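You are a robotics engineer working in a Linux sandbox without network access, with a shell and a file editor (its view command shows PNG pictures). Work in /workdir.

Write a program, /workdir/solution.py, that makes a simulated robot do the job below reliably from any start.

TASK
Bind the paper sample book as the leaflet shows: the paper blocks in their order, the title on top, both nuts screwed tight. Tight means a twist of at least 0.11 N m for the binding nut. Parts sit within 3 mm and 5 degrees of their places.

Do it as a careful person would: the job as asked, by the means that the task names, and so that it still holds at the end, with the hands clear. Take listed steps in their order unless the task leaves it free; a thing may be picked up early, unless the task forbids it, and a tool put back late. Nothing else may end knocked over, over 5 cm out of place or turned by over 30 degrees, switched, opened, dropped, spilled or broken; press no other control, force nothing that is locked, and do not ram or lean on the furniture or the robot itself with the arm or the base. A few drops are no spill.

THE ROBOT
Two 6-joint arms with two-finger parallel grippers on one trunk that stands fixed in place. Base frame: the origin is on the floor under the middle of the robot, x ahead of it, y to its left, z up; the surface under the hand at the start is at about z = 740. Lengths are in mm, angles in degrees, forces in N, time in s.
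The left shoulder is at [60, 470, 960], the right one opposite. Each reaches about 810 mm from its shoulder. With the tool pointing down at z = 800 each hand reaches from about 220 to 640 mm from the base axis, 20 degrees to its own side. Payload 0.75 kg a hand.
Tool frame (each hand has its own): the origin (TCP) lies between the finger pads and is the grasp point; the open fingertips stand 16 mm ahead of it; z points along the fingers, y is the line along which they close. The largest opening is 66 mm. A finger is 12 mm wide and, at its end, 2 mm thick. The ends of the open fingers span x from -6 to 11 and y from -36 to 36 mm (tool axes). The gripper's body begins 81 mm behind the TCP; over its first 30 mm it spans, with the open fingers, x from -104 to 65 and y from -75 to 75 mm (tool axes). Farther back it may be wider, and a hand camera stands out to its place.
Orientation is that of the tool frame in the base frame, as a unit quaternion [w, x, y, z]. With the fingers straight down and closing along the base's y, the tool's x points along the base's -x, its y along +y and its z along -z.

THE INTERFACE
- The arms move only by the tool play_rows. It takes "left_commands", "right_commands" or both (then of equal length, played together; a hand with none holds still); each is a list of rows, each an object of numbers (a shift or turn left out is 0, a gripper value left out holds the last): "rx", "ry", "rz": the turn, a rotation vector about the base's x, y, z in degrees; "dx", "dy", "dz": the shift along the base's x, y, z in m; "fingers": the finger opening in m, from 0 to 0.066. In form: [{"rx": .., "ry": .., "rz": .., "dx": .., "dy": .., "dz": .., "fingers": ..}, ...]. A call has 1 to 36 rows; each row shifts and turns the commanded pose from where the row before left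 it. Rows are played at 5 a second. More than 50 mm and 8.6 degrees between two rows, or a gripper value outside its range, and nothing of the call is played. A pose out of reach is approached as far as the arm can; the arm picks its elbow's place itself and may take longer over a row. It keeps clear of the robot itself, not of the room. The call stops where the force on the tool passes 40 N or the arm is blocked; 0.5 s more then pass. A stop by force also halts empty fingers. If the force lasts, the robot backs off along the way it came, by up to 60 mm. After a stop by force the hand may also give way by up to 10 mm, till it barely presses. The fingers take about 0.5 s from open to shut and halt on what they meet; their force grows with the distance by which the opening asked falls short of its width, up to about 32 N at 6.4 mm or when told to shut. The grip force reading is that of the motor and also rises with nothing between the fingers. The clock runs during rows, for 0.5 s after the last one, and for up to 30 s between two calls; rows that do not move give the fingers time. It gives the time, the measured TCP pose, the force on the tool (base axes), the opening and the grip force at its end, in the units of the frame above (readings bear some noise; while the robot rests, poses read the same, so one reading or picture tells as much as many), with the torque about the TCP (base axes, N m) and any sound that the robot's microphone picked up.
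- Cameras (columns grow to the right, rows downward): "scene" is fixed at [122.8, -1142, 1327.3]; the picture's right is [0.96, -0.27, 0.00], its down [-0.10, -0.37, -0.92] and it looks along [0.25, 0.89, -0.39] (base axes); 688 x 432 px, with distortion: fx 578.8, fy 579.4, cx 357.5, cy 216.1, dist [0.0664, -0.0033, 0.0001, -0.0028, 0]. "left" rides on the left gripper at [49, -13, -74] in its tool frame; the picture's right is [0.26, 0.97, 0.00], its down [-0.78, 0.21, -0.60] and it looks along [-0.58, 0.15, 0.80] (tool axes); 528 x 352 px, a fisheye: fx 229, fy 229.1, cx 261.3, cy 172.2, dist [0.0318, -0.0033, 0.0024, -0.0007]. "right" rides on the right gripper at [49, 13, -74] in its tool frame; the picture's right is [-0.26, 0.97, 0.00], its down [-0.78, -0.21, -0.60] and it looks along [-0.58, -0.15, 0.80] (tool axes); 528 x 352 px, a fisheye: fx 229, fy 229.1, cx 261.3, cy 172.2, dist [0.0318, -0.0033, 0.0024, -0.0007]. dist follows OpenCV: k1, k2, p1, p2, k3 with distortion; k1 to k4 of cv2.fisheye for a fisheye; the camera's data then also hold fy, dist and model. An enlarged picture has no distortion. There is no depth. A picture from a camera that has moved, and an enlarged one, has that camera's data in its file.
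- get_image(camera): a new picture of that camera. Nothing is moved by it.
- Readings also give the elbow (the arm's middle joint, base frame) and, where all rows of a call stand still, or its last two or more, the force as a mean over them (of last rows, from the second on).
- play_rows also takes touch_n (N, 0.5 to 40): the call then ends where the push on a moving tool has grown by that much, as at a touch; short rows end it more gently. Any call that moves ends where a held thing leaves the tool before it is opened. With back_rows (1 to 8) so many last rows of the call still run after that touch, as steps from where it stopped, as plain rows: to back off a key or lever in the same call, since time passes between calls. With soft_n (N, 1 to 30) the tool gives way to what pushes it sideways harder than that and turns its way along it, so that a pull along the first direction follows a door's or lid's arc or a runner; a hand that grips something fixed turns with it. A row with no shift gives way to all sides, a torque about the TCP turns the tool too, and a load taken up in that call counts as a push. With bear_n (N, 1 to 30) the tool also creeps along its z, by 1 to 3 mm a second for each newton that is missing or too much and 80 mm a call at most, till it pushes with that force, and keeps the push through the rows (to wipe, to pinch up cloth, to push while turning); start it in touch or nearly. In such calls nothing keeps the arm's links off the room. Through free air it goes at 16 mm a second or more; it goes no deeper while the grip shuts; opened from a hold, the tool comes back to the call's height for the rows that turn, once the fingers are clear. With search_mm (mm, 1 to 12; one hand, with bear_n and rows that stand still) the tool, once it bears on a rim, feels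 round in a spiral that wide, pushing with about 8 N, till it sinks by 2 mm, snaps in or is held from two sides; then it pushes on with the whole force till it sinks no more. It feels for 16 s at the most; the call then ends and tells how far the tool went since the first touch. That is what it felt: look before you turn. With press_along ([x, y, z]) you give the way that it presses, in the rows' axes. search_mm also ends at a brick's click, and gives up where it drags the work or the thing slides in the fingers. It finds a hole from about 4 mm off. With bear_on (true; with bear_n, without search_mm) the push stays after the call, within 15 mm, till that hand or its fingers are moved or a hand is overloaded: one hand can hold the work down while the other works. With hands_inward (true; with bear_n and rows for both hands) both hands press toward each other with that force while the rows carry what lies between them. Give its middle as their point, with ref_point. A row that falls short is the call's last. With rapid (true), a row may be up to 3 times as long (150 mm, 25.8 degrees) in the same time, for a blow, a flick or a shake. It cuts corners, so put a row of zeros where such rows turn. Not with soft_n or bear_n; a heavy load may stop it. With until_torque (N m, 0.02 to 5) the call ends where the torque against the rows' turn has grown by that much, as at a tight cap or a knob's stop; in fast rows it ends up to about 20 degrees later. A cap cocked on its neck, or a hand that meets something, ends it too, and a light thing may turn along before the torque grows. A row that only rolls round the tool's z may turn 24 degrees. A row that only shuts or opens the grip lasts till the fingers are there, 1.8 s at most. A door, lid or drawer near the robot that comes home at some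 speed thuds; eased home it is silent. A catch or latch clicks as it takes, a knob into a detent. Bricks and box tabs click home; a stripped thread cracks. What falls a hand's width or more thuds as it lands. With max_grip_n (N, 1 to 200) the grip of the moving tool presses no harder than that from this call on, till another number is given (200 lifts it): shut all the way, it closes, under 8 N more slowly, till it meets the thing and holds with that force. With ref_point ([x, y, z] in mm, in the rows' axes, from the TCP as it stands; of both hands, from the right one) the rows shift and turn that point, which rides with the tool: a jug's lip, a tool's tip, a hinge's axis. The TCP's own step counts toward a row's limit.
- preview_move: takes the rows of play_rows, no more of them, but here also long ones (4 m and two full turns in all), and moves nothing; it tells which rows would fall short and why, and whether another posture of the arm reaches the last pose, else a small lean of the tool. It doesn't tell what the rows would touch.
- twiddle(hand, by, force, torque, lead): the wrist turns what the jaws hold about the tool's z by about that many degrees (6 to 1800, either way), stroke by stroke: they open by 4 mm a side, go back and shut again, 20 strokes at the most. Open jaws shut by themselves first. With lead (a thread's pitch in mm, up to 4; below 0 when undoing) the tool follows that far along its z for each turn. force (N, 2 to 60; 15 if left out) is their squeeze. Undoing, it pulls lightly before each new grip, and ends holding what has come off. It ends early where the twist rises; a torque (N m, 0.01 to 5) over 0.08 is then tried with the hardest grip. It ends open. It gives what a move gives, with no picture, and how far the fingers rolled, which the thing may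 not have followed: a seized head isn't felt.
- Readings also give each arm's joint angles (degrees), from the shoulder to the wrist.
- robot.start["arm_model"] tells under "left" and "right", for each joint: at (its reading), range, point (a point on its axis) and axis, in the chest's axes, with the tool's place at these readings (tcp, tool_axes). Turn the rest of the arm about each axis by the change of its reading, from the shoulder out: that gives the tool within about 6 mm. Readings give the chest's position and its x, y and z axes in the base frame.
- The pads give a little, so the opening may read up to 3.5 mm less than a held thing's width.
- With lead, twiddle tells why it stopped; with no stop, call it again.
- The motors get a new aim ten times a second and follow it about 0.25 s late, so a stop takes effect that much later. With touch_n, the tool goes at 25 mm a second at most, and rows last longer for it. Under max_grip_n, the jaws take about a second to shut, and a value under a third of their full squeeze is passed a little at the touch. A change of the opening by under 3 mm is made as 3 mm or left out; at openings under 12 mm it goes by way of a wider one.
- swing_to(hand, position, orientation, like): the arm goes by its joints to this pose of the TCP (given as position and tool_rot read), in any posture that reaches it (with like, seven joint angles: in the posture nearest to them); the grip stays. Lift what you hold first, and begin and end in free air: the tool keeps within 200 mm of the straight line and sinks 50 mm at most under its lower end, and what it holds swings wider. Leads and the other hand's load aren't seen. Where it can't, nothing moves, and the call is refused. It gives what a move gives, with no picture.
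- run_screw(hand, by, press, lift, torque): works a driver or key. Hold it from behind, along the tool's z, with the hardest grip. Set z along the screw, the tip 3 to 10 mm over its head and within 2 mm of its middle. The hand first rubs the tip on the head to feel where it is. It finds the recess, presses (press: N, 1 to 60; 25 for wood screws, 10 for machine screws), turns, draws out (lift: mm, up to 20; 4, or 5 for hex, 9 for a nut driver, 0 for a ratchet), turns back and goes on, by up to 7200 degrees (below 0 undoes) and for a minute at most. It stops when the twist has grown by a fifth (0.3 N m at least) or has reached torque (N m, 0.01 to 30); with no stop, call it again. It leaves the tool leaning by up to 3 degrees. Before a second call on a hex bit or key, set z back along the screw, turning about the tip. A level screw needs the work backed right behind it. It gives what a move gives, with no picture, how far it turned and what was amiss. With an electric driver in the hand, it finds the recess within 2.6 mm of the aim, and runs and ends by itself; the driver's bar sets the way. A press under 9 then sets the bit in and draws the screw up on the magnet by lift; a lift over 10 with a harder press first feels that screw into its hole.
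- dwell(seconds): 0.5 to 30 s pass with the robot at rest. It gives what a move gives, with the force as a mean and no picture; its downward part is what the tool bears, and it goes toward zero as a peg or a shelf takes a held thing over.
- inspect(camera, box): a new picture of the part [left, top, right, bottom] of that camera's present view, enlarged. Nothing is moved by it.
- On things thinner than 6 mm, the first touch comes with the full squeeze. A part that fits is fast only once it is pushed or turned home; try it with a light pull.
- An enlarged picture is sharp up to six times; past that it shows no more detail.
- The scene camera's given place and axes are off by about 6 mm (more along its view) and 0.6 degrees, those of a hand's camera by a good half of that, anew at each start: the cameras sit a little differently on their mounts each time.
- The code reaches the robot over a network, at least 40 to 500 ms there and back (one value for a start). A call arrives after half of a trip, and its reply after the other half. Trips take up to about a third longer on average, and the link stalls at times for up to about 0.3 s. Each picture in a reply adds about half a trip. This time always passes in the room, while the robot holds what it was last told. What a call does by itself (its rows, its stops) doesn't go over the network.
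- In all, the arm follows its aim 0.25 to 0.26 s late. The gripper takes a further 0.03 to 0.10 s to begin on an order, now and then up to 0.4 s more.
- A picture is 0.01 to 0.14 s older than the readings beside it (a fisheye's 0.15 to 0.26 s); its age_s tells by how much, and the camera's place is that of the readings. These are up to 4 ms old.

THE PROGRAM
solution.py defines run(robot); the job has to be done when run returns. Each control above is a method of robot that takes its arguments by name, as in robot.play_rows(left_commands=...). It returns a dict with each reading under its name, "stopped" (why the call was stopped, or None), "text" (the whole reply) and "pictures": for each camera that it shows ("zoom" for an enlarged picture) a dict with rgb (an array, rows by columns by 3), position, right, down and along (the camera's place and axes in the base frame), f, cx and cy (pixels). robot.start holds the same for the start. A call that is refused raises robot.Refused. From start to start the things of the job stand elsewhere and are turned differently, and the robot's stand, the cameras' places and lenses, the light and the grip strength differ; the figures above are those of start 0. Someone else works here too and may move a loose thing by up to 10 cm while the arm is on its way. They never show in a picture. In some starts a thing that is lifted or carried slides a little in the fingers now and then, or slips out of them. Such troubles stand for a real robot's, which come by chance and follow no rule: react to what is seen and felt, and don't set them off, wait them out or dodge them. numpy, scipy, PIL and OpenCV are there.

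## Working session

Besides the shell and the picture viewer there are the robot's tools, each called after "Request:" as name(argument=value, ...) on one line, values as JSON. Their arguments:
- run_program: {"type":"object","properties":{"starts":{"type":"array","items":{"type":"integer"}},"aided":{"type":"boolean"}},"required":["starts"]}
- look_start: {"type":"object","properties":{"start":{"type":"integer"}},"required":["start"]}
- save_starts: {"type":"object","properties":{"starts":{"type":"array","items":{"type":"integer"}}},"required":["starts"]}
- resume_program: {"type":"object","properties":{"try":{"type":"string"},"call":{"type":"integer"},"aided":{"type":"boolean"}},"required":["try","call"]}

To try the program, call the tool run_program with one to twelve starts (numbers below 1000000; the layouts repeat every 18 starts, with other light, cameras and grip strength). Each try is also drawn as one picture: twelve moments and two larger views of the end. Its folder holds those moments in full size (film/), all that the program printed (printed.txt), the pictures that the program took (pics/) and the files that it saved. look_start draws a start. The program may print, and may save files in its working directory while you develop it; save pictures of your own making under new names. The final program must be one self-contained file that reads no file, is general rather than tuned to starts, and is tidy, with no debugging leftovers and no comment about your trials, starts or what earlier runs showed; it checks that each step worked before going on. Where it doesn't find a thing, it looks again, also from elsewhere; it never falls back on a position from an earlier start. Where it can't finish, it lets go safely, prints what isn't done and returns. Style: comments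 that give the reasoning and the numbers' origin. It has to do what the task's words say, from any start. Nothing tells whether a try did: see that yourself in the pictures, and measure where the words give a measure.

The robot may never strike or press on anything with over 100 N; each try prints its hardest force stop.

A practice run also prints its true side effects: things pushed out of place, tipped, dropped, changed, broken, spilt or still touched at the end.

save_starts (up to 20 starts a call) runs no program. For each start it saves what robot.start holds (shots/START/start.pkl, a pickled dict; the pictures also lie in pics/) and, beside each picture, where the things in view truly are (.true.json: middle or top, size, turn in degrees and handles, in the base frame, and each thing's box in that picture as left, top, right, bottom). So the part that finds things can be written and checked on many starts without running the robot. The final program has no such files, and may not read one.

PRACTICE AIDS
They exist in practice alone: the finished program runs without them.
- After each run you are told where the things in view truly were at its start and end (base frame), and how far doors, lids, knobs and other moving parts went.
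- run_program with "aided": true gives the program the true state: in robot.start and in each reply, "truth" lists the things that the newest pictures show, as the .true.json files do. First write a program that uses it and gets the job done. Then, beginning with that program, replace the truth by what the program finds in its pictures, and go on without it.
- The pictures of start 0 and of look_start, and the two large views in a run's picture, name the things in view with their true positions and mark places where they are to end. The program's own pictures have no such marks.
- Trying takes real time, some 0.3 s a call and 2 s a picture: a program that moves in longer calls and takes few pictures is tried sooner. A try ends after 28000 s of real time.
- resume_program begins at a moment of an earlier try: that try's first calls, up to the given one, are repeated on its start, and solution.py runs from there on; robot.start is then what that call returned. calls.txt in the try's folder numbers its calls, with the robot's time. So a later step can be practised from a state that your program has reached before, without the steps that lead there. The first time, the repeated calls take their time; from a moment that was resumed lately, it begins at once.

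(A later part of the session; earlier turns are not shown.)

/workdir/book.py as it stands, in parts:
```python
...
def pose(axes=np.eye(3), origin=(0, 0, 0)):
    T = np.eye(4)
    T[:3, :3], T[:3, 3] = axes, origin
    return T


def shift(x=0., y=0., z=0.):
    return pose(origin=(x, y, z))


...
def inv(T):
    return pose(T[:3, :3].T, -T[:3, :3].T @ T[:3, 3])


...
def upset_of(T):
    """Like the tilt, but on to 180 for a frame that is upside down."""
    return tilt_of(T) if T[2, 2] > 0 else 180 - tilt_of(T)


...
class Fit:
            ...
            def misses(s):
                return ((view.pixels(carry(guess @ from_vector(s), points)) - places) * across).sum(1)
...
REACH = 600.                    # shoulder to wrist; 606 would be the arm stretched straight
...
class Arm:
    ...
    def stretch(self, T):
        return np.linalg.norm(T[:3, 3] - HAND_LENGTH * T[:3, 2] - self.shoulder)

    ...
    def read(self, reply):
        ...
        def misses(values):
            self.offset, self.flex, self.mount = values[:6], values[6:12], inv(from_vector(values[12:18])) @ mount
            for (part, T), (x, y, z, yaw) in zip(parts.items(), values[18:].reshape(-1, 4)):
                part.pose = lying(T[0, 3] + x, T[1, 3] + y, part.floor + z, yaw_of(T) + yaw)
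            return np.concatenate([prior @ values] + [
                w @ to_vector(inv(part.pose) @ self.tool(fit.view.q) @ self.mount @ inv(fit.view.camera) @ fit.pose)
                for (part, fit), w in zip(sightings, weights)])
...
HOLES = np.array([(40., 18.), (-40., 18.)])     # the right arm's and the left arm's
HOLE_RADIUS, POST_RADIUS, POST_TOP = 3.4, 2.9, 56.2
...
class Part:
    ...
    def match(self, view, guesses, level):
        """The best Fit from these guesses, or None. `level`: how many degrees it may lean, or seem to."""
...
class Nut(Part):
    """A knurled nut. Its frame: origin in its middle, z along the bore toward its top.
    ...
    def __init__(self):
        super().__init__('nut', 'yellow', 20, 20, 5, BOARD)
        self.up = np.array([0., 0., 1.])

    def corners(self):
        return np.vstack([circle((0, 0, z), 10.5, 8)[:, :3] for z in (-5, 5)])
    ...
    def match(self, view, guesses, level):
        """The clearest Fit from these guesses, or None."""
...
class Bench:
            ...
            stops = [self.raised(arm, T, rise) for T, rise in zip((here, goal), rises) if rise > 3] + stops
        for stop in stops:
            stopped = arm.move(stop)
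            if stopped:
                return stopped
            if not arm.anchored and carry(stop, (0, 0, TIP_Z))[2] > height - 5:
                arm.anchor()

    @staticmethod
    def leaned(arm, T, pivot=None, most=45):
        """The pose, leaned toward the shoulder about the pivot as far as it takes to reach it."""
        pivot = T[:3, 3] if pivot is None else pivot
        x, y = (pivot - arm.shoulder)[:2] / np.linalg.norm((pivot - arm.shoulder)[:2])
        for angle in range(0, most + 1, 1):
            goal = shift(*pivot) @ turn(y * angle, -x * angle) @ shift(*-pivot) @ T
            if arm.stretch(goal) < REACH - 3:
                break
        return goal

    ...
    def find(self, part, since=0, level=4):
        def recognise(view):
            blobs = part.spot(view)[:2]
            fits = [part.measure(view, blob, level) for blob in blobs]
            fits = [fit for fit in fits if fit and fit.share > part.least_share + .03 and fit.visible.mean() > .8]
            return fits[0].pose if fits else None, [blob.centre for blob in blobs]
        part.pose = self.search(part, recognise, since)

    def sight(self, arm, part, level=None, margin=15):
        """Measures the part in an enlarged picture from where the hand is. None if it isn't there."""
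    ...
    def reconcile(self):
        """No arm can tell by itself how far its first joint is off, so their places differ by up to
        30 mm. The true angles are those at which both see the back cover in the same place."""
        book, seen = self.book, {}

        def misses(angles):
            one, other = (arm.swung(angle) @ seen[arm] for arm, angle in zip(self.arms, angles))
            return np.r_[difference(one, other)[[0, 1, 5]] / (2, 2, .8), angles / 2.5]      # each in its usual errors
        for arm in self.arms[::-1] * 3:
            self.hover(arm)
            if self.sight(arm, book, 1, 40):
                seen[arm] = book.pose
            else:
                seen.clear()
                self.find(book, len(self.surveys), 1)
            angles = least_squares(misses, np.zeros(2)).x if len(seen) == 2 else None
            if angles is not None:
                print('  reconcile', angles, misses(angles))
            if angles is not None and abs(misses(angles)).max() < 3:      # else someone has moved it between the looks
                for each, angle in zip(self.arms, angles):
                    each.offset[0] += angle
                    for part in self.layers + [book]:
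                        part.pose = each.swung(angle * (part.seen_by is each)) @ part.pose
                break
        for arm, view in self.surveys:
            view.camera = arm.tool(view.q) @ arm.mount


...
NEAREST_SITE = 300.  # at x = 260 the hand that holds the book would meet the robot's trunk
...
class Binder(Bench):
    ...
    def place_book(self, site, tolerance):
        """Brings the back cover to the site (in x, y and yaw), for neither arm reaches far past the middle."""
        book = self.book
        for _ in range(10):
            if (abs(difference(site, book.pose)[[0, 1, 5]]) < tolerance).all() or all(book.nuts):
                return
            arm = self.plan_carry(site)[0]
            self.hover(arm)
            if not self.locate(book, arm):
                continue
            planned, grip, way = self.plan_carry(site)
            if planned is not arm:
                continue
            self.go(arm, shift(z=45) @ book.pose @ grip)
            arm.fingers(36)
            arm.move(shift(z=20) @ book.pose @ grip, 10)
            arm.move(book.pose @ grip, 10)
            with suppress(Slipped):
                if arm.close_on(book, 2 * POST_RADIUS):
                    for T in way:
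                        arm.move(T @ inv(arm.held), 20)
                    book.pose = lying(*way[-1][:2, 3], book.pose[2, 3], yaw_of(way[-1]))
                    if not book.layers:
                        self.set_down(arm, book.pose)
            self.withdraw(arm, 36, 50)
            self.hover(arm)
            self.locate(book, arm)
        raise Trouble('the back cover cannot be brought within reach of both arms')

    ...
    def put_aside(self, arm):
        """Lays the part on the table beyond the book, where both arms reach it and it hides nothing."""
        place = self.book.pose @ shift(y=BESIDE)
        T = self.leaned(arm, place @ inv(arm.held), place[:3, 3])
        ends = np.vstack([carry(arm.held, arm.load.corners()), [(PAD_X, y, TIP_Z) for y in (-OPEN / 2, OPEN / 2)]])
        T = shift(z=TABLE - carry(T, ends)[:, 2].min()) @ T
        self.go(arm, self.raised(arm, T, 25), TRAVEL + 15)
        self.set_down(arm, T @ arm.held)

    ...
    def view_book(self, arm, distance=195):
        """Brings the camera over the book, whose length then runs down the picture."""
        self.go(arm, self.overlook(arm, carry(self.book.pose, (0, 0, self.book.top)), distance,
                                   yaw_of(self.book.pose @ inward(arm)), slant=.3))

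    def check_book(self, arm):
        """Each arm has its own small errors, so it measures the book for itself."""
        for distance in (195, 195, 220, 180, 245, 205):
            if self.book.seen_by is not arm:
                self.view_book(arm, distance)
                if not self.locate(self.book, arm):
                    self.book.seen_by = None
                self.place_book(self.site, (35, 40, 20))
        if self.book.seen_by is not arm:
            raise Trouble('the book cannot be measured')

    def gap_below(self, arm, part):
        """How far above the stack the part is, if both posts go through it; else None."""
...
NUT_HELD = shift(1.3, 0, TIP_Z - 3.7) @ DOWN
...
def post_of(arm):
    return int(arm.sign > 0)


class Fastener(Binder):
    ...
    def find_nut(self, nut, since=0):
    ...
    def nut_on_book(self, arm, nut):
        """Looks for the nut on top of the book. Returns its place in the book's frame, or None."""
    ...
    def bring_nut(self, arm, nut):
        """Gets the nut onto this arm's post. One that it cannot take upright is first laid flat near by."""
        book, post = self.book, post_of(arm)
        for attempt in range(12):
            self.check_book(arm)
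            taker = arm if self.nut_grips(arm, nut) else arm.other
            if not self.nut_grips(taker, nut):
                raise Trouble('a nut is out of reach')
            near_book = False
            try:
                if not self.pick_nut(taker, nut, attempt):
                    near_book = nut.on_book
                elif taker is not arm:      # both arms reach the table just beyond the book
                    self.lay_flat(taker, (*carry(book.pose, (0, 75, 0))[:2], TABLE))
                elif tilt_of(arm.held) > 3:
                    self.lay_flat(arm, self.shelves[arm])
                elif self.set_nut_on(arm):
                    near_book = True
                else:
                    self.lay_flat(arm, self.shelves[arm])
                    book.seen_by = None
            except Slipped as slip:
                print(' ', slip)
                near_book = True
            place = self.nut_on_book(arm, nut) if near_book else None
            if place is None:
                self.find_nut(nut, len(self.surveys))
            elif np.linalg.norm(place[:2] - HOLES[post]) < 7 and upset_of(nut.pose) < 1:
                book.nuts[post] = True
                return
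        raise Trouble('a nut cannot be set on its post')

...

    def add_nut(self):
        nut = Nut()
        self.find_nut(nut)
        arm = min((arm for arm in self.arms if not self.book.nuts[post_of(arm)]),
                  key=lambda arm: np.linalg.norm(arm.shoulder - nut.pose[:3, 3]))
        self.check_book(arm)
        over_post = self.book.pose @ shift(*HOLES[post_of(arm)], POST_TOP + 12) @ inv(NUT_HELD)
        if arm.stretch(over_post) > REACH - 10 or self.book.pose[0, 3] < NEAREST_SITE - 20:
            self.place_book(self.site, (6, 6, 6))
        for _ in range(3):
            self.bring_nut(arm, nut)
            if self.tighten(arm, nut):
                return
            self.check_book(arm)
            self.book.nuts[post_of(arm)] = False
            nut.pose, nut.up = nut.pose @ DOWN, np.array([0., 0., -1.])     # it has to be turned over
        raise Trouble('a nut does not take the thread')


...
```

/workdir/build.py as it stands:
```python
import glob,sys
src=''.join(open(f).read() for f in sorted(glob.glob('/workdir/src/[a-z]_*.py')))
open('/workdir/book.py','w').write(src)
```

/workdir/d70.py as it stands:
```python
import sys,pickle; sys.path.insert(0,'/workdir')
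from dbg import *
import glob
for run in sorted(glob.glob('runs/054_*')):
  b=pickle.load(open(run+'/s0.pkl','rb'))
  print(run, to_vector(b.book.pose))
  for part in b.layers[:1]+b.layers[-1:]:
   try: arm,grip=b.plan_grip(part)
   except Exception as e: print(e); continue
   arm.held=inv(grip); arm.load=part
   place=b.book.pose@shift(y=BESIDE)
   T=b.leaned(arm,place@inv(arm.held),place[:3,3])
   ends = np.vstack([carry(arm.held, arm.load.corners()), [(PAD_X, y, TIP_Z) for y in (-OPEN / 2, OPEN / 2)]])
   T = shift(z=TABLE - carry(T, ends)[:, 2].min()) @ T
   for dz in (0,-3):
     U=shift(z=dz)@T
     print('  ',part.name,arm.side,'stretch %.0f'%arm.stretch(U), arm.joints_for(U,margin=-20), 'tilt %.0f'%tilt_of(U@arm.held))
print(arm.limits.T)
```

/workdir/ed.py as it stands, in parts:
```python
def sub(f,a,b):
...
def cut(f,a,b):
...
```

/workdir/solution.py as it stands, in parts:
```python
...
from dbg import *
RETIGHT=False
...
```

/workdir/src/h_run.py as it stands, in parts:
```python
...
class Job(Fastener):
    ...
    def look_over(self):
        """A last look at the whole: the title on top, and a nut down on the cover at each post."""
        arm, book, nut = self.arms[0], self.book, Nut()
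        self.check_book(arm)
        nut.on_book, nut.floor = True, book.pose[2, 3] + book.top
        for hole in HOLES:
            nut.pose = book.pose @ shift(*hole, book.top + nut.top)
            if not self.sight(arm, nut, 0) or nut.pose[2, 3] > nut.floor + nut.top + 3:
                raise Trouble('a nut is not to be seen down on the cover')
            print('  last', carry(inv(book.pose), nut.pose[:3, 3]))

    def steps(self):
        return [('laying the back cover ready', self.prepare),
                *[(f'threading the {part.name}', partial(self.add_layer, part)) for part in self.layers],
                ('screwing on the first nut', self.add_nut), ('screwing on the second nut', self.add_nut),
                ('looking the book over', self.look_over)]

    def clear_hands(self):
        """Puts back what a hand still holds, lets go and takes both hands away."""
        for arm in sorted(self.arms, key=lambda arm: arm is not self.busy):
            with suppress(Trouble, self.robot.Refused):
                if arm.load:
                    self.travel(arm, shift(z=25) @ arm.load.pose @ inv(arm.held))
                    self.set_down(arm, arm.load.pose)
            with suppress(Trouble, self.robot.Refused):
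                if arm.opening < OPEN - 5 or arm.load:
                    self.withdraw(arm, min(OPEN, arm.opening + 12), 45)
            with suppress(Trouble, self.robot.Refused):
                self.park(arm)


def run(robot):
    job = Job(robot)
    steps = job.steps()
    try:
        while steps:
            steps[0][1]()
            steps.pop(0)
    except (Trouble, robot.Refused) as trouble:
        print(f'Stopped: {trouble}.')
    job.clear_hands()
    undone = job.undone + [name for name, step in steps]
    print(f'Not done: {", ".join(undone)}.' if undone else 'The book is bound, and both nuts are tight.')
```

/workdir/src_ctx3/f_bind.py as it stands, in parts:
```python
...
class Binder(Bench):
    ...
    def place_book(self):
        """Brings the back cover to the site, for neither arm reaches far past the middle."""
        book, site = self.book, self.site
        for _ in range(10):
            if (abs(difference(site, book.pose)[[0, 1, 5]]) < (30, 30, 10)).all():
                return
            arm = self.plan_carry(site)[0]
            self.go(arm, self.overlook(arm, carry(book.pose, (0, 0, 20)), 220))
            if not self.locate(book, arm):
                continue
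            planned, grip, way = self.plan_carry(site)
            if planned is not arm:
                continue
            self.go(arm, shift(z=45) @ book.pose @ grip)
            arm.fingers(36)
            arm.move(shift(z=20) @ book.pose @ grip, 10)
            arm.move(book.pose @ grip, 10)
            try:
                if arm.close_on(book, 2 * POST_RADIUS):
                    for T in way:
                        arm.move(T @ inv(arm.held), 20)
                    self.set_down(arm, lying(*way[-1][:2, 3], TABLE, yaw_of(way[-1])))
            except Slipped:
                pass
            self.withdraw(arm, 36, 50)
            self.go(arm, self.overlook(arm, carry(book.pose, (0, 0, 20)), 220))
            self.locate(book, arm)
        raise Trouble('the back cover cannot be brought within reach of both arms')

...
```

```bash
cd /workdir && cp -r src src_ctx9 && cat ed.py && cat > t.py <<'E'
from ed import *
sub('e_bench','''    def leaned(arm, T, pivot=None, most=45):
        """The pose, leaned toward the shoulder about the pivot as far as it takes to reach it."""''','''    def leaned(arm, T, pivot=None, most=45, spare=3):
        """The pose, leaned toward the shoulder about the pivot as far as it takes to reach it."""''')
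sub('e_bench','''        for angle in range(0, most + 1, 1):''','''        for angle in range(most + 1):''')
sub('e_bench','''            if arm.stretch(goal) < REACH - 3:
                break''','''            if arm.stretch(goal) < REACH - spare:
                break''')
sub('f_bind','''        T = self.leaned(arm, place @ inv(arm.held), place[:3, 3])
''','''        T = self.leaned(arm, place @ inv(arm.held), place[:3, 3], spare=22)      # so low, the shoulder nears its stop
''')
sub('f_bind','''                book.seen_by = None
                self.check_book(arm)
            self.find(part, len(self.surveys), 12)''','''                book.seen_by = None
                self.check_book(arm)
            else:       # its fall may have pushed the book, but it may also hide it now
                self.view_book(arm)
                self.sight(arm, book, 1)
            self.find(part, len(self.surveys), 12)''')
sub('d_parts','''        self.up = np.array([0., 0., 1.])
''','''        self.up = np.array([0., 0., 1.])
        self.arm = None     # the arm whose post it is meant for
''')
sub('g_nuts','''    @staticmethod
    def nut_grips(arm, nut):''','''    def trace_nut(self, nut, near_book):
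        """Finds where the nut is now, and notes whether that is on its post, the right way up."""
        post = post_of(nut.arm)
        place = self.nut_on_book(nut.arm, nut) if near_book else None
        if place is None:
            self.find_nut(nut, len(self.surveys))
        else:
            self.book.nuts[post] = bool(np.linalg.norm(place[:2] - HOLES[post]) < 7 and upset_of(nut.pose) < 1)

    @staticmethod
    def nut_grips(arm, nut):''')
sub('g_nuts','''        book, post = self.book, post_of(arm)
        for attempt in range(12):
            self.check_book(arm)
''','''        book = self.book
        for attempt in range(12):
            if book.nuts[post_of(arm)]:
                return
            self.check_book(arm)
''')
sub('g_nuts','''            place = self.nut_on_book(arm, nut) if near_book else None
            if place is None:
                self.find_nut(nut, len(self.surveys))
            elif np.linalg.norm(place[:2] - HOLES[post]) < 7 and upset_of(nut.pose) < 1:
                book.nuts[post] = True
                return
''','''            self.trace_nut(nut, near_book)
''')
sub('g_nuts','''    def add_nut(self):
        nut = Nut()
        self.find_nut(nut)
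        arm = min((arm for arm in self.arms if not self.book.nuts[post_of(arm)]),
                  key=lambda arm: np.linalg.norm(arm.shoulder - nut.pose[:3, 3]))
        self.check_book(arm)
        over_post = self.book.pose @ shift(*HOLES[post_of(arm)], POST_TOP + 12) @ inv(NUT_HELD)
        if arm.stretch(over_post) > REACH - 10 or self.book.pose[0, 3] < NEAREST_SITE - 20:
''','''    def add_nut(self, nut):
        book = self.book
        if nut.arm is None:
            self.find_nut(nut)
            nut.arm = min((arm for arm in self.arms if not book.nuts[post_of(arm)]),
                          key=lambda arm: np.linalg.norm(arm.shoulder - nut.pose[:3, 3]))
        arm, post = nut.arm, post_of(nut.arm)
        self.check_book(arm)
        if book.nuts[post]:     # the work on it was broken off, so it may have come off again
            book.nuts[post] = False
            self.trace_nut(nut, True)
        over_post = book.pose @ shift(*HOLES[post], POST_TOP + 12) @ inv(NUT_HELD)
        if arm.stretch(over_post) > REACH - 10 or book.pose[0, 3] < NEAREST_SITE - 20:
''')
sub('g_nuts','''            self.book.nuts[post_of(arm)] = False
            nut.pose, nut.up''','''            book.nuts[post] = False
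            nut.pose, nut.up''')
sub('h_run','''        arm, book, nut = self.arms[0], self.book, Nut()
        self.check_book(arm)
''','''        arm, book, nut = self.arms[0], self.book, Nut()
        book.seen_by = None
        self.check_book(arm)
''')
sub('h_run','nut.floor + nut.top + 3:','nut.floor + nut.top + 4:')
sub('h_run','''                ('screwing on the first nut', self.add_nut), ('screwing on the second nut', self.add_nut),
''','''                *[(f'screwing on the {which} nut', partial(self.add_nut, Nut())) for which in ('first', 'second')],
''')
sub('h_run','''key=lambda arm: arm is not self.busy):
''','''key=lambda arm: arm is self.busy):       # one that holds the book goes last
''')
cut('h_run','def run(robot):',None) if False else None
s=open('src/h_run.py').read()
s=s[:s.index('def run(robot):')]+'''def run(robot):
    job = Job(robot)
    steps, setbacks = job.steps(), 0
    while steps and setbacks < 4:       # each step finds its things anew, so one that failed can be begun again
        name, step = steps[0]
        try:
            step()
            steps.pop(0)
        except Exception as trouble:        # whatever it was, the hands have to let go safely
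            print(f'Setback in {name}: {trouble}')
            setbacks += 1
            job.clear_hands()
    job.clear_hands()
    undone = job.undone + [name for name, step in steps]
    print(f'Not done: {", ".join(undone)}.' if undone else 'The book is bound, and both nuts are tight.')
'''
open('src/h_run.py','w').write(s)
E
python t.py && python build.py && sed -i 's/T=b.leaned(arm,place@inv(arm.held),place\[:3,3\])/T=b.leaned(arm,place@inv(arm.held),place[:3,3],spare=22)/' d70.py && OMP_NUM_THREADS=1 timeout 300 python d70.py | grep blue; python -c "import pyflakes" ; python -c "import pycodestyle"; python --version
```

```text
def sub(f,a,b):
    s=open('/workdir/src/'+f).read(); assert s.count(a)==1,(f,a,s.count(a)); open('/workdir/src/'+f,'w').write(s.replace(a,b))
def cut(f,a,b):
    s=open('/workdir/src/'+f).read(); i=s.index(a); j=s.index(b,i); open('/workdir/src/'+f,'w').write(s[:i]+s[j:])
Python 3.13.15Traceback (most recent call last):
  File "/workdir/t.py", line 2, in <module>
    sub('e_bench','''    def leaned(arm, T, pivot=None, most=45):
    ~~~^^^^^^^^^^^^^^^^^^^^^^^^^^^^^^^^^^^^^^^^^^^^^^^^^^^^^^^^^^
            """The pose, leaned toward the shoulder about the pivot as far as it takes to reach it."""''','''    def leaned(arm, T, pivot=None, most=45, spare=3):
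            ^^^^^^^^^^^^^^^^^^^^^^^^^^^^^^^^^^^^^^^^^^^^^^^^^^^^^^^^^^^^^^^^^^^^^^^^^^^^^^^^^^^^^^^^^^^^^^^^^^^^^^^^^^^^^^^^^^^^^^^^^^^^^^^^^^^^^^^^^^^^^^^^^^^^^^
            """The pose, leaned toward the shoulder about the pivot as far as it takes to reach it."""''')
            ^^^^^^^^^^^^^^^^^^^^^^^^^^^^^^^^^^^^^^^^^^^^^^^^^^^^^^^^^^^^^^^^^^^^^^^^^^^^^^^^^^^^^^^^^^^^^^
  File "/workdir/ed.py", line 2, in sub
    s=open('/workdir/src/'+f).read(); assert s.count(a)==1,(f,a,s.count(a)); open('/workdir/src/'+f,'w').write(s.replace(a,b))
      ~~~~^^^^^^^^^^^^^^^^^^^
FileNotFoundError: [Errno 2] No such file or directory: '/workdir/src/e_bench'
Traceback (most recent call last):
  File "<string>", line 1, in <module>
    import pyflakes
ModuleNotFoundError: No module named 'pyflakes'
Traceback (most recent call last):
  File "<string>", line 1, in <module>
    import pycodestyle
ModuleNotFoundError: No module named 'pycodestyle'
```

```bash
cd /workdir && sed -i -E "s/sub\('([a-z]_[a-z]+)',/sub('\1.py',/; /^cut\('h_run'/d" t.py && python t.py && python build.py && sed -i 's/T=b.leaned(arm,place@inv(arm.held),place\[:3,3\])/T=b.leaned(arm,place@inv(arm.held),place[:3,3],spare=22)/' d70.py && OMP_NUM_THREADS=1 timeout 300 python d70.py | grep blue; grep -n "print(\|trace\b\|picture = \|\.picture" book.py
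```

```text
   blue block right stretch 576 [ 51.06  61.26  46.93   3.28  68.39 148.2 ] tilt 4
   blue block right stretch 576 [ 51.06  61.56  46.92   3.28  68.1  148.2 ] tilt 4
   blue block right stretch 574 [ 47.5   60.67  48.3    4.96  62.65 132.17] tilt 7
   blue block right stretch 574 [ 47.5   60.97  48.29   4.97  62.36 132.15] tilt 7
   blue block right stretch 576 [ 39.19  62.7   47.52  25.18  52.68 119.53] tilt 7
   blue block right stretch 576 [ 39.19  63.03  47.45  25.25  52.43 119.41] tilt 7
   blue block right stretch 573 [ 55.04  60.48  49.32  -3.32  72.03 142.14] tilt 0
   blue block right stretch 573 [ 55.04  60.79  49.31  -3.32  71.73 142.14] tilt 0
   blue block right stretch 577 [ 51.85  62.37  47.19  10.26  55.27 134.04] tilt 3
   blue block right stretch 577 [ 51.85  62.7   47.14  10.3   55.   133.97] tilt 3
   blue block right stretch 577 [ 51.38  60.97  47.24   1.94  66.9  140.6 ] tilt 4
   blue block right stretch 577 [ 51.38  61.27  47.24   1.94  66.6  140.6 ] tilt 4
   blue block right stretch 577 [ 48.7   61.09  47.51   3.51  60.9  137.08] tilt 5
   blue block right stretch 577 [ 48.7   61.39  47.5    3.52  60.6  137.06] tilt 5
   blue block right stretch 577 [ 45.91  61.74  47.04   8.84  61.5  132.35] tilt 4
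   blue block right stretch 577 [ 45.91  62.05  47.02   8.86  61.22 132.31] tilt 4
   blue block right stretch 577 [ 47.21  62.9   47.17  15.8   51.14 126.24] tilt 4
   blue block right stretch 577 [ 47.21  63.23  47.1   15.87  50.89 126.13] tilt 4
   blue block right stretch 571 [ 54.9   59.78  50.61  -0.03  68.71 146.08] tilt 0
   blue block right stretch 571 [ 54.9   60.09  50.59  -0.03  68.41 146.08] tilt 0
   blue block right stretch 575 [ 46.96  61.1   48.39   6.68  61.23 128.89] tilt 4
   blue block right stretch 575 [ 46.96  61.41  48.36   6.71  60.95 128.84] tilt 4
   blue block right stretch 575 [ 46.38  60.74  47.83  10.6   61.96 137.07] tilt 6
   blue block right stretch 575 [ 46.38  61.04  47.82  10.61  61.67 137.04] tilt 6
399:            picture = self.robot.get_image(camera=self.side)['pictures'][self.side]
404:            picture = self.robot.inspect(camera=self.side, box=[int(v) for v in (*low, *high)])['pictures']['zoom']
406:        view.q, view.picture = self.q, picture
552:        self.trace = []
572:            self.trace.append((height, aside, push, caught))
994:                print('  reconcile', angles, misses(angles))
1174:            print('  pick lower', ' '.join('%.0f/%.1f' % t[:2] for t in arm.trace), 'push %.1f' % arm.trace[-1][2])
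1177:        print('  pick miss', difference(part.pose @ grip, arm.tool()), 'grip', to_vector(grip @ inv(pinch()))[:3], 'tilt %.0f %.0f' % (tilt_of(part.pose), tilt_of(arm.tool())))
1219:                print('  held change', to_vector(inv(expected) @ fit.pose), 'share %.2f' % fit.share)
1223:        print('  load not made out', fit.share)
1246:            print('  viewpoint', tried[-1][:2])
1256:                    print('  tips', to_vector(inv(book.pose) @ fit.pose), 'share %.2f %.2f vis %.2f' % (rough.share, fit.share, fit.visible.mean()))
1259:            print('  no tips')
1264:        print('  lower %.1f short' % (POST_TOP - self.book.top - depth), ' '.join('%.0f/%.1f' % t[:2] + 'S' * int(t[3]) for t in arm.trace), 'push %.1f' % arm.trace[-1][2])
1319:        print('  gaps', holes[:, 2] - book.top, 'off', (holes[:, :2] - HOLES).ravel(), 'shares %.2f %.2f' % (layer.share, posts.share), to_vector(posts.pose), 'tilt %.1f' % tilt_of(T))
1408:            print('  on book', place, '%.2f' % fit.share)
1445:        print('  nut', nut.pose[:3, 3], nut.pose[:3, 2], 'moved', nut.pose[:3, 3] - before[:3, 3])
1449:        print('  nut miss', difference(grip, arm.tool()), 'lean %.0f' % tilt_of(grip))
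1468:        print('  lay tilt %.0f lean %.0f' % (upset_of(T @ held), tilt_of(T)))
1484:            print('  held', carry(inv(arm.tool()), fit.pose[:3, 3]), 'tilt %.1f share %.2f %.2f' % (tilt_of(inv(arm.tool()) @ fit.pose), fit.share, fit.clarity))
1494:                    print('  rough', to_vector(inv(book.pose) @ rough.pose), '%.2f' % rough.share, 'post', to_vector(inv(rough.pose @ shift(*hole)) @ post.pose)[:3], '%.2f' % post.share)
1497:            print('  no post')
1508:            print('  nut depth %.1f' % depth, ' '.join('%.0f/%.1f' % t[:2] for t in arm.trace), 'push %.1f' % arm.trace[-1][2])
1538:                print(' ', slip)
1554:            print('  hold', difference(grip, arm.tool())[:3])
1569:            print('  round', nut.pose[:3, 3] - (0, 0, nut.floor + nut.top), 'miss', miss)
1594:            print(' %.3f/%d' % (np.mean(twists), len(twists)), end='')
1598:        print(' g%.0f,' % arm.reply[arm.side + '_gripper_force'] if gently else ',', end='')
1631:        print('\n  proofs', proofs)
1690:            print('  last', carry(inv(book.pose), nut.pose[:3, 3]))
1721:            print(f'Setback in {name}: {trouble}')
1726:    print(f'Not done: {", ".join(undone)}.' if undone else 'The book is bound, and both nuts are tight.')
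```

```bash
cd /workdir; ls shots | tr '\n' ' '
```

```text
0 1 10 11 12 13 14 15 16 17 2 3 4 5 6 7 8 9 900 901 902 903 904 905 906 907 908 909 910 911 912 913 914 915 916 917 918 919 920 921 922 923 924 925 926 927 928 929 930 931 932 933 934 935 936 937 938 939 940 941 942 943 944 945 946 947 948 949 950 951 952 953 954 955 956 957 958 959 
```

```bash
cd /workdir && cat > final.py <<'E'
"""book.py -> final_solution.py, without the debugging lines"""
import re,ast,subprocess
subprocess.run(['python','build.py'],check=True)
s=open('book.py').read()
def once(a,b):
    global s
    assert s.count(a)==1,(a,s.count(a)); s=s.replace(a,b)
once("            if angles is not None:\n                print('  reconcile', angles, misses(angles))\n","")
once("        view.q, view.picture = self.q, picture\n","        view.q = self.q\n")
once("        self.trace = []\n","")
once("            self.trace.append((height, aside, push, caught))\n","")
once("except Slipped as slip:","except Slipped:")
s=''.join(l for l in s.splitlines(True) if not re.match(r"\s*print\('( |\\n)",l))
ast.parse(s)
open('final_solution.py','w').write(s)
print(len(s.splitlines()),'lines; longest',max(map(len,s.splitlines())),'; prints:',[l.strip() for l in s.splitlines() if 'print(' in l])
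# unused locals / globals / methods
tree=ast.parse(s)
for f in ast.walk(tree):
    if isinstance(f,ast.FunctionDef):
        st={n.id for n in ast.walk(f) if isinstance(n,ast.Name) and isinstance(n.ctx,ast.Store)}|{a.arg for a in f.args.args}
        ld={n.id for n in ast.walk(f) if isinstance(n,ast.Name) and isinstance(n.ctx,ast.Load)}
        un=st-ld-{'_','self'}
        if un: print('unused in',f.name,un)
        if len(re.findall(r'\b'+f.name+r'\b',s))<2 and not f.name.startswith('__'): print('never used',f.name)
for n in set(re.findall(r'\b[A-Z][A-Z_]{2,}\b',s)):
    if len(re.findall(r'\b'+n+r'\b',s))<2: print('once only',n)
for a in set(re.findall(r'self\.(\w+)',s)):
    if len(re.findall(r'\b'+a+r'\b',s))<2: print('attr once',a)
E
cat > t.py <<'E'
s=open('src/a_geom.py').read()
doc='''"""Binds the paper sample book: five blocks and the front cover onto the back cover's posts, then both nuts.

The holes have half a millimetre of play on the posts, while the arms' readings are millimetres and
degrees off. So the program
  1. finds the parts by their colours with the hand cameras, and calibrates both arms on them;
  2. brings the back cover to where both arms reach it;
  3. holds each layer, and each nut, beside the posts, so that one picture shows both and the arm's
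     errors cancel, and then lowers it in small steps;
  4. screws each nut down with the wrist while the other hand holds the book.
It looks again after each step. What has slipped or has been moved is sought and taken up anew.
"""

'''
if not s.startswith('"""'): open('src/a_geom.py','w').write(doc+s)
E
python t.py; python final.py
```

```text
1710 lines; longest 136 ; prints: ["print(f'Setback in {name}: {trouble}')", 'print(f\'Not done: {", ".join(undone)}.\' if undone else \'The book is bound, and both nuts are tight.\')']
never used run
unused in match {'level'}
once only SOLVEPNP_IPPE
once only CHAIN_APPROX_SIMPLE
once only INTER_LINEAR
once only RETR_EXTERNAL
once only MORPH_OPEN
once only TCP
```

```bash
cd /workdir && cp final_solution.py solution.py && cp final_solution.py final_v1.py && python -c "import solution"
```

```text
(no output)
```

Request:
run_program(starts=[75,76,77,78,79,80,81,82,83,84,85,86], aided=false)

```text
start 75: the program ran to its end; ended at 1371 s after 869 calls; force stops 0; side effects: none; picture: runs/055_start75/film.png
truly, at the start (base frame, mm): back cover middle [473.0, 32.0, 768.0], turned -122.0 degrees; blue paper block middle [389.0, -266.0, 760.0], turned -96.0 degrees; green paper block middle [297.0, 346.0, 760.0], turned -81.0 degrees; yellow paper block middle [484.0, 376.0, 760.0], turned -84.0 degrees; pink paper block middle [294.0, -258.0, 760.0], turned -96.0 degrees; white paper block middle [390.0, 361.0, 760.0], turned -81.0 degrees; front cover middle [483.0, -273.0, 757.0], turned -98.0 degrees; binding nut middle [527.0, 285.0, 753.0], turned 88.0 degrees; binding nut middle [344.0, -175.0, 753.0], turned -98.0 degrees; cover board middle [379.0, -255.0, 748.0], turned -95.0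 degrees; paper board middle [382.0, 349.0, 748.0], turned -81.0 degrees; sample book leaflet middle [700.0, -60.0, 873.0], turned -92.0 degrees
truly, at the end (base frame, mm): back cover middle [311.0, 0.0, 768.0], turned -92.0 degrees; blue paper block middle [310.0, 0.0, 747.0], turned -93.0 degrees; green paper block middle [310.0, 0.0, 755.0], turned -92.0 degrees; yellow paper block middle [310.0, 0.0, 763.0], turned -92.0 degrees; pink paper block middle [310.0, 0.0, 771.0], turned -92.0 degrees; white paper block middle [310.0, 0.0, 779.0], turned -92.0 degrees; front cover middle [310.0, 1.0, 784.0], turned -92.0 degrees; binding nut middle [330.0, 39.0, 791.0], turned -10.0 degrees; binding nut middle [327.0, -40.0, 791.0], turned -141.0 degrees; paper board middle [382.0, 349.0, 748.0], turned -81.0 degrees; cover board middle [379.0, -255.0, 748.0], turned -95.0 degrees
The book is bound, and both nuts are tight.

start 76: the program ran to its end; ended at 1416 s after 905 calls; force stops 0; side effects: none; picture: runs/055_start76/film.png
truly, at the start (base frame, mm): back cover middle [412.0, 30.0, 768.0], turned -102.0 degrees; blue paper block middle [399.0, -279.0, 760.0], turned -90.0 degrees; green paper block middle [305.0, 299.0, 760.0], turned -84.0 degrees; yellow paper block middle [494.0, 319.0, 760.0], turned -87.0 degrees; pink paper block middle [304.0, -281.0, 760.0], turned -90.0 degrees; white paper block middle [399.0, 309.0, 760.0], turned -84.0 degrees; front cover middle [494.0, -277.0, 757.0], turned -92.0 degrees; binding nut middle [479.0, 193.0, 753.0], turned 4.0 degrees; binding nut middle [330.0, -154.0, 753.0], turned 28.0 degrees; cover board middle [389.0, -269.0, 748.0], turned -89.0 degrees; paper board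 middle [390.0, 298.0, 748.0], turned -84.0 degrees; sample book leaflet middle [701.0, -46.0, 873.0], turned -82.0 degrees
truly, at the end (base frame, mm): back cover middle [307.0, 0.0, 768.0], turned -92.0 degrees; blue paper block middle [306.0, 0.0, 747.0], turned -92.0 degrees; green paper block middle [307.0, -1.0, 755.0], turned -92.0 degrees; yellow paper block middle [307.0, 0.0, 763.0], turned -92.0 degrees; pink paper block middle [307.0, 0.0, 771.0], turned -92.0 degrees; white paper block middle [307.0, -1.0, 779.0], turned -92.0 degrees; front cover middle [307.0, 0.0, 784.0], turned -92.0 degrees; binding nut middle [326.0, 39.0, 791.0], turned -92.0 degrees; binding nut middle [323.0, -41.0, 791.0], turned -18.0 degrees; paper board middle [390.0, 298.0, 748.0], turned -84.0 degrees; cover board middle [389.0, -269.0, 748.0], turned -89.0 degrees
The book is bound, and both nuts are tight.

start 77: the program ran to its end; ended at 1566 s after 1124 calls; force stops 0; side effects: none; picture: runs/055_start77/film.png
truly, at the start (base frame, mm): back cover middle [599.0, -39.0, 768.0], turned -14.0 degrees; blue paper block middle [540.0, -305.0, 760.0], turned -91.0 degrees; green paper block middle [443.0, 304.0, 760.0], turned -94.0 degrees; yellow paper block middle [633.0, 293.0, 760.0], turned -97.0 degrees; pink paper block middle [445.0, -305.0, 760.0], turned -91.0 degrees; white paper block middle [538.0, 299.0, 760.0], turned -93.0 degrees; front cover middle [635.0, -306.0, 757.0], turned -93.0 degrees; binding nut middle [469.0, 399.0, 753.0], turned -100.0 degrees; binding nut middle [442.0, -191.0, 753.0], turned -158.0 degrees; cover board middle [530.0, -295.0, 748.0], turned -90.0 degrees
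truly, at the end (base frame, mm): back cover middle [433.0, 1.0, 768.0], turned -90.0 degrees; blue paper block middle [433.0, 1.0, 747.0], turned -90.0 degrees; green paper block middle [433.0, 1.0, 755.0], turned -90.0 degrees; yellow paper block middle [433.0, 1.0, 763.0], turned -90.0 degrees; pink paper block middle [433.0, 1.0, 771.0], turned -90.0 degrees; white paper block middle [433.0, 1.0, 779.0], turned -90.0 degrees; front cover middle [433.0, 1.0, 784.0], turned -90.0 degrees; binding nut middle [451.0, 41.0, 791.0], turned 72.0 degrees; binding nut middle [451.0, -39.0, 791.0], turned 140.0 degrees; paper board middle [528.0, 289.0, 748.0], turned -93.0 degrees; cover board middle [533.0, -299.0, 748.0], turned -90.0 degrees
The book is bound, and both nuts are tight.

start 78: the program ran to its end; ended at 1335 s after 783 calls; force stops 0; side effects: none; picture: runs/055_start78/film.png
truly, at the start (base frame, mm): back cover middle [402.0, 112.0, 768.0], turned -82.0 degrees; blue paper block middle [380.0, -255.0, 760.0], turned -95.0 degrees; green paper block middle [289.0, 402.0, 760.0], turned -85.0 degrees; yellow paper block middle [478.0, 420.0, 760.0], turned -88.0 degrees; pink paper block middle [285.0, -248.0, 760.0], turned -95.0 degrees; white paper block middle [384.0, 411.0, 760.0], turned -85.0 degrees; front cover middle [475.0, -261.0, 757.0], turned -97.0 degrees; binding nut middle [284.0, 279.0, 753.0], turned 177.0 degrees; binding nut middle [397.0, -115.0, 750.0], turned -171.0 degrees; sample book leaflet middle [658.0, 120.0, 873.0], turned -88.0 degrees; paper board middle [375.0, 400.0, 748.0], turned -84.0 degrees; cover board middle [371.0, -244.0, 748.0], turned -94.0 degrees
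truly, at the end (base frame, mm): back cover middle [301.0, -4.0, 768.0], turned -90.0 degrees; blue paper block middle [301.0, -3.0, 747.0], turned -90.0 degrees; green paper block middle [301.0, -3.0, 755.0], turned -90.0 degrees; yellow paper block middle [300.0, -3.0, 763.0], turned -90.0 degrees; pink paper block middle [301.0, -3.0, 771.0], turned -90.0 degrees; white paper block middle [301.0, -3.0, 779.0], turned -90.0 degrees; front cover middle [301.0, -4.0, 784.0], turned -90.0 degrees; binding nut middle [319.0, 36.0, 791.0], turned -15.0 degrees; binding nut middle [319.0, -44.0, 791.0], turned 95.0 degrees; paper board middle [375.0, 400.0, 748.0], turned -84.0 degrees; cover board middle [371.0, -244.0, 748.0], turned -94.0 degrees
The book is bound, and both nuts are tight.

start 79: the program ran to its end; ended at 1214 s after 880 calls; force stops 0; side effects: none; picture: runs/055_start79/film.png
truly, at the start (base frame, mm): back cover middle [472.0, 18.0, 768.0], turned -60.0 degrees; blue paper block middle [442.0, -268.0, 760.0], turned -89.0 degrees; green paper block middle [347.0, 361.0, 760.0], turned -91.0 degrees; yellow paper block middle [537.0, 361.0, 760.0], turned -93.0 degrees; pink paper block middle [347.0, -270.0, 760.0], turned -90.0 degrees; white paper block middle [442.0, 361.0, 760.0], turned -90.0 degrees; front cover middle [537.0, -265.0, 757.0], turned -92.0 degrees; binding nut middle [416.0, 233.0, 753.0], turned 147.0 degrees; binding nut middle [419.0, -367.0, 753.0], turned -122.0 degrees; cover board middle [432.0, -258.0, 748.0], turned -89.0 degrees; paper board middle [432.0, 351.0, 748.0], turned -90.0 degrees
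truly, at the end (base frame, mm): back cover middle [333.0, -1.0, 768.0], turned -93.0 degrees; blue paper block middle [333.0, -1.0, 747.0], turned -93.0 degrees; green paper block middle [333.0, -1.0, 755.0], turned -93.0 degrees; yellow paper block middle [333.0, -1.0, 763.0], turned -93.0 degrees; pink paper block middle [333.0, -1.0, 771.0], turned -93.0 degrees; white paper block middle [333.0, -1.0, 779.0], turned -93.0 degrees; front cover middle [333.0, -1.0, 784.0], turned -92.0 degrees; binding nut middle [353.0, 38.0, 791.0], turned 34.0 degrees; binding nut middle [349.0, -42.0, 791.0], turned 180.0 degrees; paper board middle [432.0, 351.0, 748.0], turned -90.0 degrees; cover board middle [432.0, -258.0, 748.0], turned -89.0 degrees
The book is bound, and both nuts are tight.

start 80: the program ran to its end; ended at 1481 s after 864 calls; force stops 0; side effects: none; picture: runs/055_start80/film.png
truly, at the start (base frame, mm): back cover middle [522.0, 68.0, 768.0], turned 104.0 degrees; blue paper block middle [440.0, -204.0, 760.0], turned -94.0 degrees; green paper block middle [356.0, 339.0, 760.0], turned -89.0 degrees; yellow paper block middle [546.0, 343.0, 760.0], turned -92.0 degrees; pink paper block middle [345.0, -198.0, 760.0], turned -95.0 degrees; white paper block middle [451.0, 341.0, 760.0], turned -89.0 degrees; front cover middle [535.0, -210.0, 757.0], turned -97.0 degrees; binding nut middle [298.0, 319.0, 753.0], turned 136.0 degrees; binding nut middle [530.0, -80.0, 753.0], turned -46.0 degrees; cover board middle [431.0, -193.0, 748.0], turned -94.0 degrees; paper board middle [441.0, 331.0, 748.0], turned -89.0 degrees
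truly, at the end (base frame, mm): back cover middle [323.0, 20.0, 768.0], turned -90.0 degrees; blue paper block middle [323.0, 21.0, 747.0], turned -90.0 degrees; green paper block middle [323.0, 21.0, 755.0], turned -90.0 degrees; yellow paper block middle [323.0, 21.0, 763.0], turned -90.0 degrees; pink paper block middle [323.0, 21.0, 771.0], turned -90.0 degrees; white paper block middle [323.0, 21.0, 779.0], turned -90.0 degrees; front cover middle [323.0, 21.0, 784.0], turned -90.0 degrees; binding nut middle [341.0, 60.0, 791.0], turned -15.0 degrees; binding nut middle [341.0, -20.0, 791.0], turned -108.0 degrees; paper board middle [441.0, 331.0, 748.0], turned -89.0 degrees; cover board middle [431.0, -193.0, 748.0], turned -94.0 degrees
The book is bound, and both nuts are tight.

start 81: the program ran to its end; ended at 1429 s after 925 calls; force stops 0; side effects: none; picture: runs/055_start81/film.png
truly, at the start (base frame, mm): back cover middle [487.0, 67.0, 768.0], turned 46.0 degrees; blue paper block middle [449.0, -211.0, 760.0], turned -91.0 degrees; green paper block middle [365.0, 365.0, 760.0], turned -91.0 degrees; yellow paper block middle [555.0, 365.0, 760.0], turned -93.0 degrees; pink paper block middle [354.0, -211.0, 760.0], turned -91.0 degrees; white paper block middle [460.0, 365.0, 760.0], turned -90.0 degrees; front cover middle [544.0, -210.0, 757.0], turned -93.0 degrees; binding nut middle [293.0, 288.0, 749.0], turned 155.0 degrees; binding nut middle [329.0, -102.0, 753.0], turned 162.0 degrees; paper board middle [450.0, 355.0, 748.0], turned -90.0 degrees; cover board middle [439.0, -201.0, 748.0], turned -90.0 degrees; sample book leaflet middle [759.0, 41.0, 873.0], turned -102.0 degrees
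truly, at the end (base frame, mm): back cover middle [342.0, 3.0, 768.0], turned -92.0 degrees; blue paper block middle [342.0, 4.0, 747.0], turned -92.0 degrees; green paper block middle [342.0, 4.0, 755.0], turned -92.0 degrees; yellow paper block middle [342.0, 4.0, 763.0], turned -92.0 degrees; pink paper block middle [343.0, 4.0, 771.0], turned -92.0 degrees; white paper block middle [343.0, 4.0, 779.0], turned -92.0 degrees; front cover middle [343.0, 3.0, 784.0], turned -92.0 degrees; binding nut middle [362.0, 42.0, 791.0], turned 159.0 degrees; binding nut middle [359.0, -37.0, 791.0], turned 143.0 degrees; paper board middle [450.0, 355.0, 748.0], turned -90.0 degrees; cover board middle [439.0, -201.0, 748.0], turned -90.0 degrees
The book is bound, and both nuts are tight.

start 82: the program ran to its end; ended at 1547 s after 1113 calls; force stops 0; side effects: none; picture: runs/055_start82/film.png
truly, at the start (base frame, mm): back cover middle [500.0, 70.0, 768.0], turned -154.0 degrees; blue paper block middle [486.0, -303.0, 760.0], turned -94.0 degrees; green paper block middle [397.0, 321.0, 760.0], turned -95.0 degrees; yellow paper block middle [586.0, 305.0, 760.0], turned -98.0 degrees; pink paper block middle [391.0, -298.0, 760.0], turned -94.0 degrees; white paper block middle [491.0, 313.0, 760.0], turned -95.0 degrees; front cover middle [581.0, -308.0, 757.0], turned -96.0 degrees; binding nut middle [416.0, 177.0, 749.0], turned 106.0 degrees; binding nut middle [502.0, -162.0, 749.0], turned -54.0 degrees; cover board middle [476.0, -293.0, 748.0], turned -93.0 degrees; paper board middle [481.0, 304.0, 748.0], turned -95.0 degrees
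truly, at the end (base frame, mm): back cover middle [376.0, -4.0, 768.0], turned -94.0 degrees; blue paper block middle [375.0, -4.0, 747.0], turned -94.0 degrees; green paper block middle [375.0, -5.0, 755.0], turned -94.0 degrees; yellow paper block middle [375.0, -5.0, 763.0], turned -94.0 degrees; pink paper block middle [375.0, -4.0, 771.0], turned -93.0 degrees; white paper block middle [376.0, -4.0, 779.0], turned -94.0 degrees; front cover middle [376.0, -4.0, 784.0], turned -93.0 degrees; binding nut middle [396.0, 35.0, 791.0], turned -42.0 degrees; binding nut middle [391.0, -45.0, 791.0], turned -76.0 degrees; paper board middle [481.0, 304.0, 748.0], turned -95.0 degrees; cover board middle [476.0, -293.0, 748.0], turned -93.0 degrees
The book is bound, and both nuts are tight.

start 83: the program ran to its end; ended at 1619 s after 1211 calls; force stops 0; side effects: none; picture: runs/055_start83/film.png
truly, at the start (base frame, mm): back cover middle [544.0, 170.0, 768.0], turned 121.0 degrees; blue paper block middle [547.0, -208.0, 760.0], turned -86.0 degrees; green paper block middle [432.0, 447.0, 760.0], turned -91.0 degrees; yellow paper block middle [622.0, 446.0, 760.0], turned -94.0 degrees; pink paper block middle [452.0, -217.0, 760.0], turned -86.0 degrees; white paper block middle [527.0, 446.0, 760.0], turned -90.0 degrees; front cover middle [642.0, -199.0, 757.0], turned -88.0 degrees; binding nut middle [638.0, 325.0, 753.0], turned -2.0 degrees; binding nut middle [544.0, -91.0, 753.0], turned 151.0 degrees; cover board middle [536.0, -199.0, 748.0], turned -85.0 degrees
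truly, at the end (base frame, mm): back cover middle [419.0, 9.0, 768.0], turned -85.0 degrees; blue paper block middle [418.0, 8.0, 747.0], turned -85.0 degrees; green paper block middle [418.0, 8.0, 755.0], turned -85.0 degrees; yellow paper block middle [419.0, 8.0, 763.0], turned -85.0 degrees; pink paper block middle [418.0, 9.0, 771.0], turned -85.0 degrees; white paper block middle [418.0, 8.0, 779.0], turned -85.0 degrees; front cover middle [418.0, 8.0, 784.0], turned -85.0 degrees; binding nut middle [433.0, 50.0, 791.0], turned 107.0 degrees; binding nut middle [440.0, -30.0, 791.0], turned -150.0 degrees; paper board middle [517.0, 436.0, 748.0], turned -90.0 degrees; cover board middle [538.0, -198.0, 748.0], turned -85.0 degrees
The book is bound, and both nuts are tight.

start 84: the program ran to its end; ended at 1796 s after 1183 calls; force stops 0; side effects: none; picture: runs/055_start84/film.png
truly, at the start (base frame, mm): back cover middle [423.0, 13.0, 768.0], turned -50.0 degrees; blue paper block middle [394.0, -319.0, 760.0], turned -95.0 degrees; green paper block middle [310.0, 309.0, 760.0], turned -91.0 degrees; yellow paper block middle [500.0, 309.0, 760.0], turned -93.0 degrees; pink paper block middle [299.0, -313.0, 760.0], turned -95.0 degrees; white paper block middle [405.0, 309.0, 760.0], turned -90.0 degrees; front cover middle [489.0, -326.0, 757.0], turned -97.0 degrees; binding nut middle [332.0, 406.0, 753.0], turned 110.0 degrees; binding nut middle [491.0, -196.0, 753.0], turned 131.0 degrees; cover board middle [385.0, -309.0, 748.0], turned -94.0 degrees; paper board middle [394.0, 299.0, 748.0], turned -90.0 degrees
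truly, at the end (base frame, mm): back cover middle [312.0, -8.0, 768.0], turned -92.0 degrees; blue paper block middle [311.0, -8.0, 747.0], turned -92.0 degrees; green paper block middle [311.0, -8.0, 755.0], turned -92.0 degrees; yellow paper block middle [312.0, -8.0, 763.0], turned -92.0 degrees; pink paper block middle [312.0, -8.0, 771.0], turned -92.0 degrees; white paper block middle [312.0, -8.0, 779.0], turned -92.0 degrees; front cover middle [312.0, -9.0, 784.0], turned -91.0 degrees; binding nut middle [331.0, 31.0, 791.0], turned -56.0 degrees; binding nut middle [328.0, -49.0, 791.0], turned -64.0 degrees; cover board middle [385.0, -308.0, 748.0], turned -94.0 degrees; paper board middle [395.0, 299.0, 748.0], turned -90.0 degrees
The book is bound, and both nuts are tight.

start 85: the program ran to its end; ended at 1424 s after 905 calls; force stops 0; side effects: none; picture: runs/055_start85/film.png
truly, at the start (base frame, mm): back cover middle [489.0, 122.0, 768.0], turned 100.0 degrees; blue paper block middle [456.0, -171.0, 760.0], turned -90.0 degrees; green paper block middle [359.0, 436.0, 760.0], turned -92.0 degrees; yellow paper block middle [549.0, 431.0, 760.0], turned -95.0 degrees; pink paper block middle [361.0, -173.0, 760.0], turned -90.0 degrees; white paper block middle [454.0, 434.0, 760.0], turned -92.0 degrees; front cover middle [551.0, -169.0, 757.0], turned -92.0 degrees; binding nut middle [535.0, 270.0, 745.0], turned -55.0 degrees; binding nut middle [302.0, -223.0, 753.0], turned 16.0 degrees; cover board middle [445.0, -161.0, 748.0], turned -89.0 degrees; paper board middle [444.0, 424.0, 748.0], turned -92.0 degrees
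truly, at the end (base frame, mm): back cover middle [355.0, 46.0, 768.0], turned -91.0 degrees; blue paper block middle [356.0, 47.0, 747.0], turned -91.0 degrees; green paper block middle [355.0, 47.0, 755.0], turned -91.0 degrees; yellow paper block middle [355.0, 47.0, 763.0], turned -91.0 degrees; pink paper block middle [355.0, 47.0, 771.0], turned -91.0 degrees; white paper block middle [356.0, 47.0, 779.0], turned -91.0 degrees; front cover middle [355.0, 46.0, 784.0], turned -90.0 degrees; binding nut middle [374.0, 86.0, 791.0], turned 117.0 degrees; binding nut middle [373.0, 6.0, 791.0], turned -57.0 degrees; paper board middle [444.0, 424.0, 748.0], turned -92.0 degrees; cover board middle [445.0, -161.0, 748.0], turned -89.0 degrees
The book is bound, and both nuts are tight.

start 86: the program ran to its end; ended at 1334 s after 924 calls; force stops 0; side effects: none; picture: runs/055_start86/film.png
truly, at the start (base frame, mm): back cover middle [492.0, 26.0, 768.0], turned 167.0 degrees; blue paper block middle [446.0, -223.0, 760.0], turned -89.0 degrees; green paper block middle [353.0, 363.0, 760.0], turned -88.0 degrees; yellow paper block middle [543.0, 371.0, 760.0], turned -91.0 degrees; pink paper block middle [351.0, -226.0, 760.0], turned -89.0 degrees; white paper block middle [448.0, 367.0, 760.0], turned -88.0 degrees; front cover middle [541.0, -219.0, 757.0], turned -91.0 degrees; binding nut middle [364.0, 267.0, 753.0], turned 15.0 degrees; binding nut middle [374.0, -316.0, 753.0], turned 171.0 degrees; cover board middle [435.0, -213.0, 748.0], turned -88.0 degrees; paper board middle [438.0, 356.0, 748.0], turned -88.0 degrees; sample book leaflet middle [720.0, 112.0, 873.0], turned -93.0 degrees
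truly, at the end (base frame, mm): back cover middle [340.0, 2.0, 768.0], turned -92.0 degrees; blue paper block middle [339.0, 1.0, 747.0], turned -92.0 degrees; green paper block middle [340.0, 1.0, 755.0], turned -92.0 degrees; yellow paper block middle [339.0, 1.0, 763.0], turned -92.0 degrees; pink paper block middle [340.0, 2.0, 771.0], turned -92.0 degrees; white paper block middle [340.0, 2.0, 779.0], turned -92.0 degrees; front cover middle [340.0, 2.0, 784.0], turned -92.0 degrees; binding nut middle [359.0, 41.0, 791.0], turned -96.0 degrees; binding nut middle [356.0, -39.0, 791.0], turned 110.0 degrees; paper board middle [438.0, 356.0, 748.0], turned -88.0 degrees; cover board middle [435.0, -213.0, 748.0], turned -88.0 degrees
The book is bound, and both nuts are tight.
```

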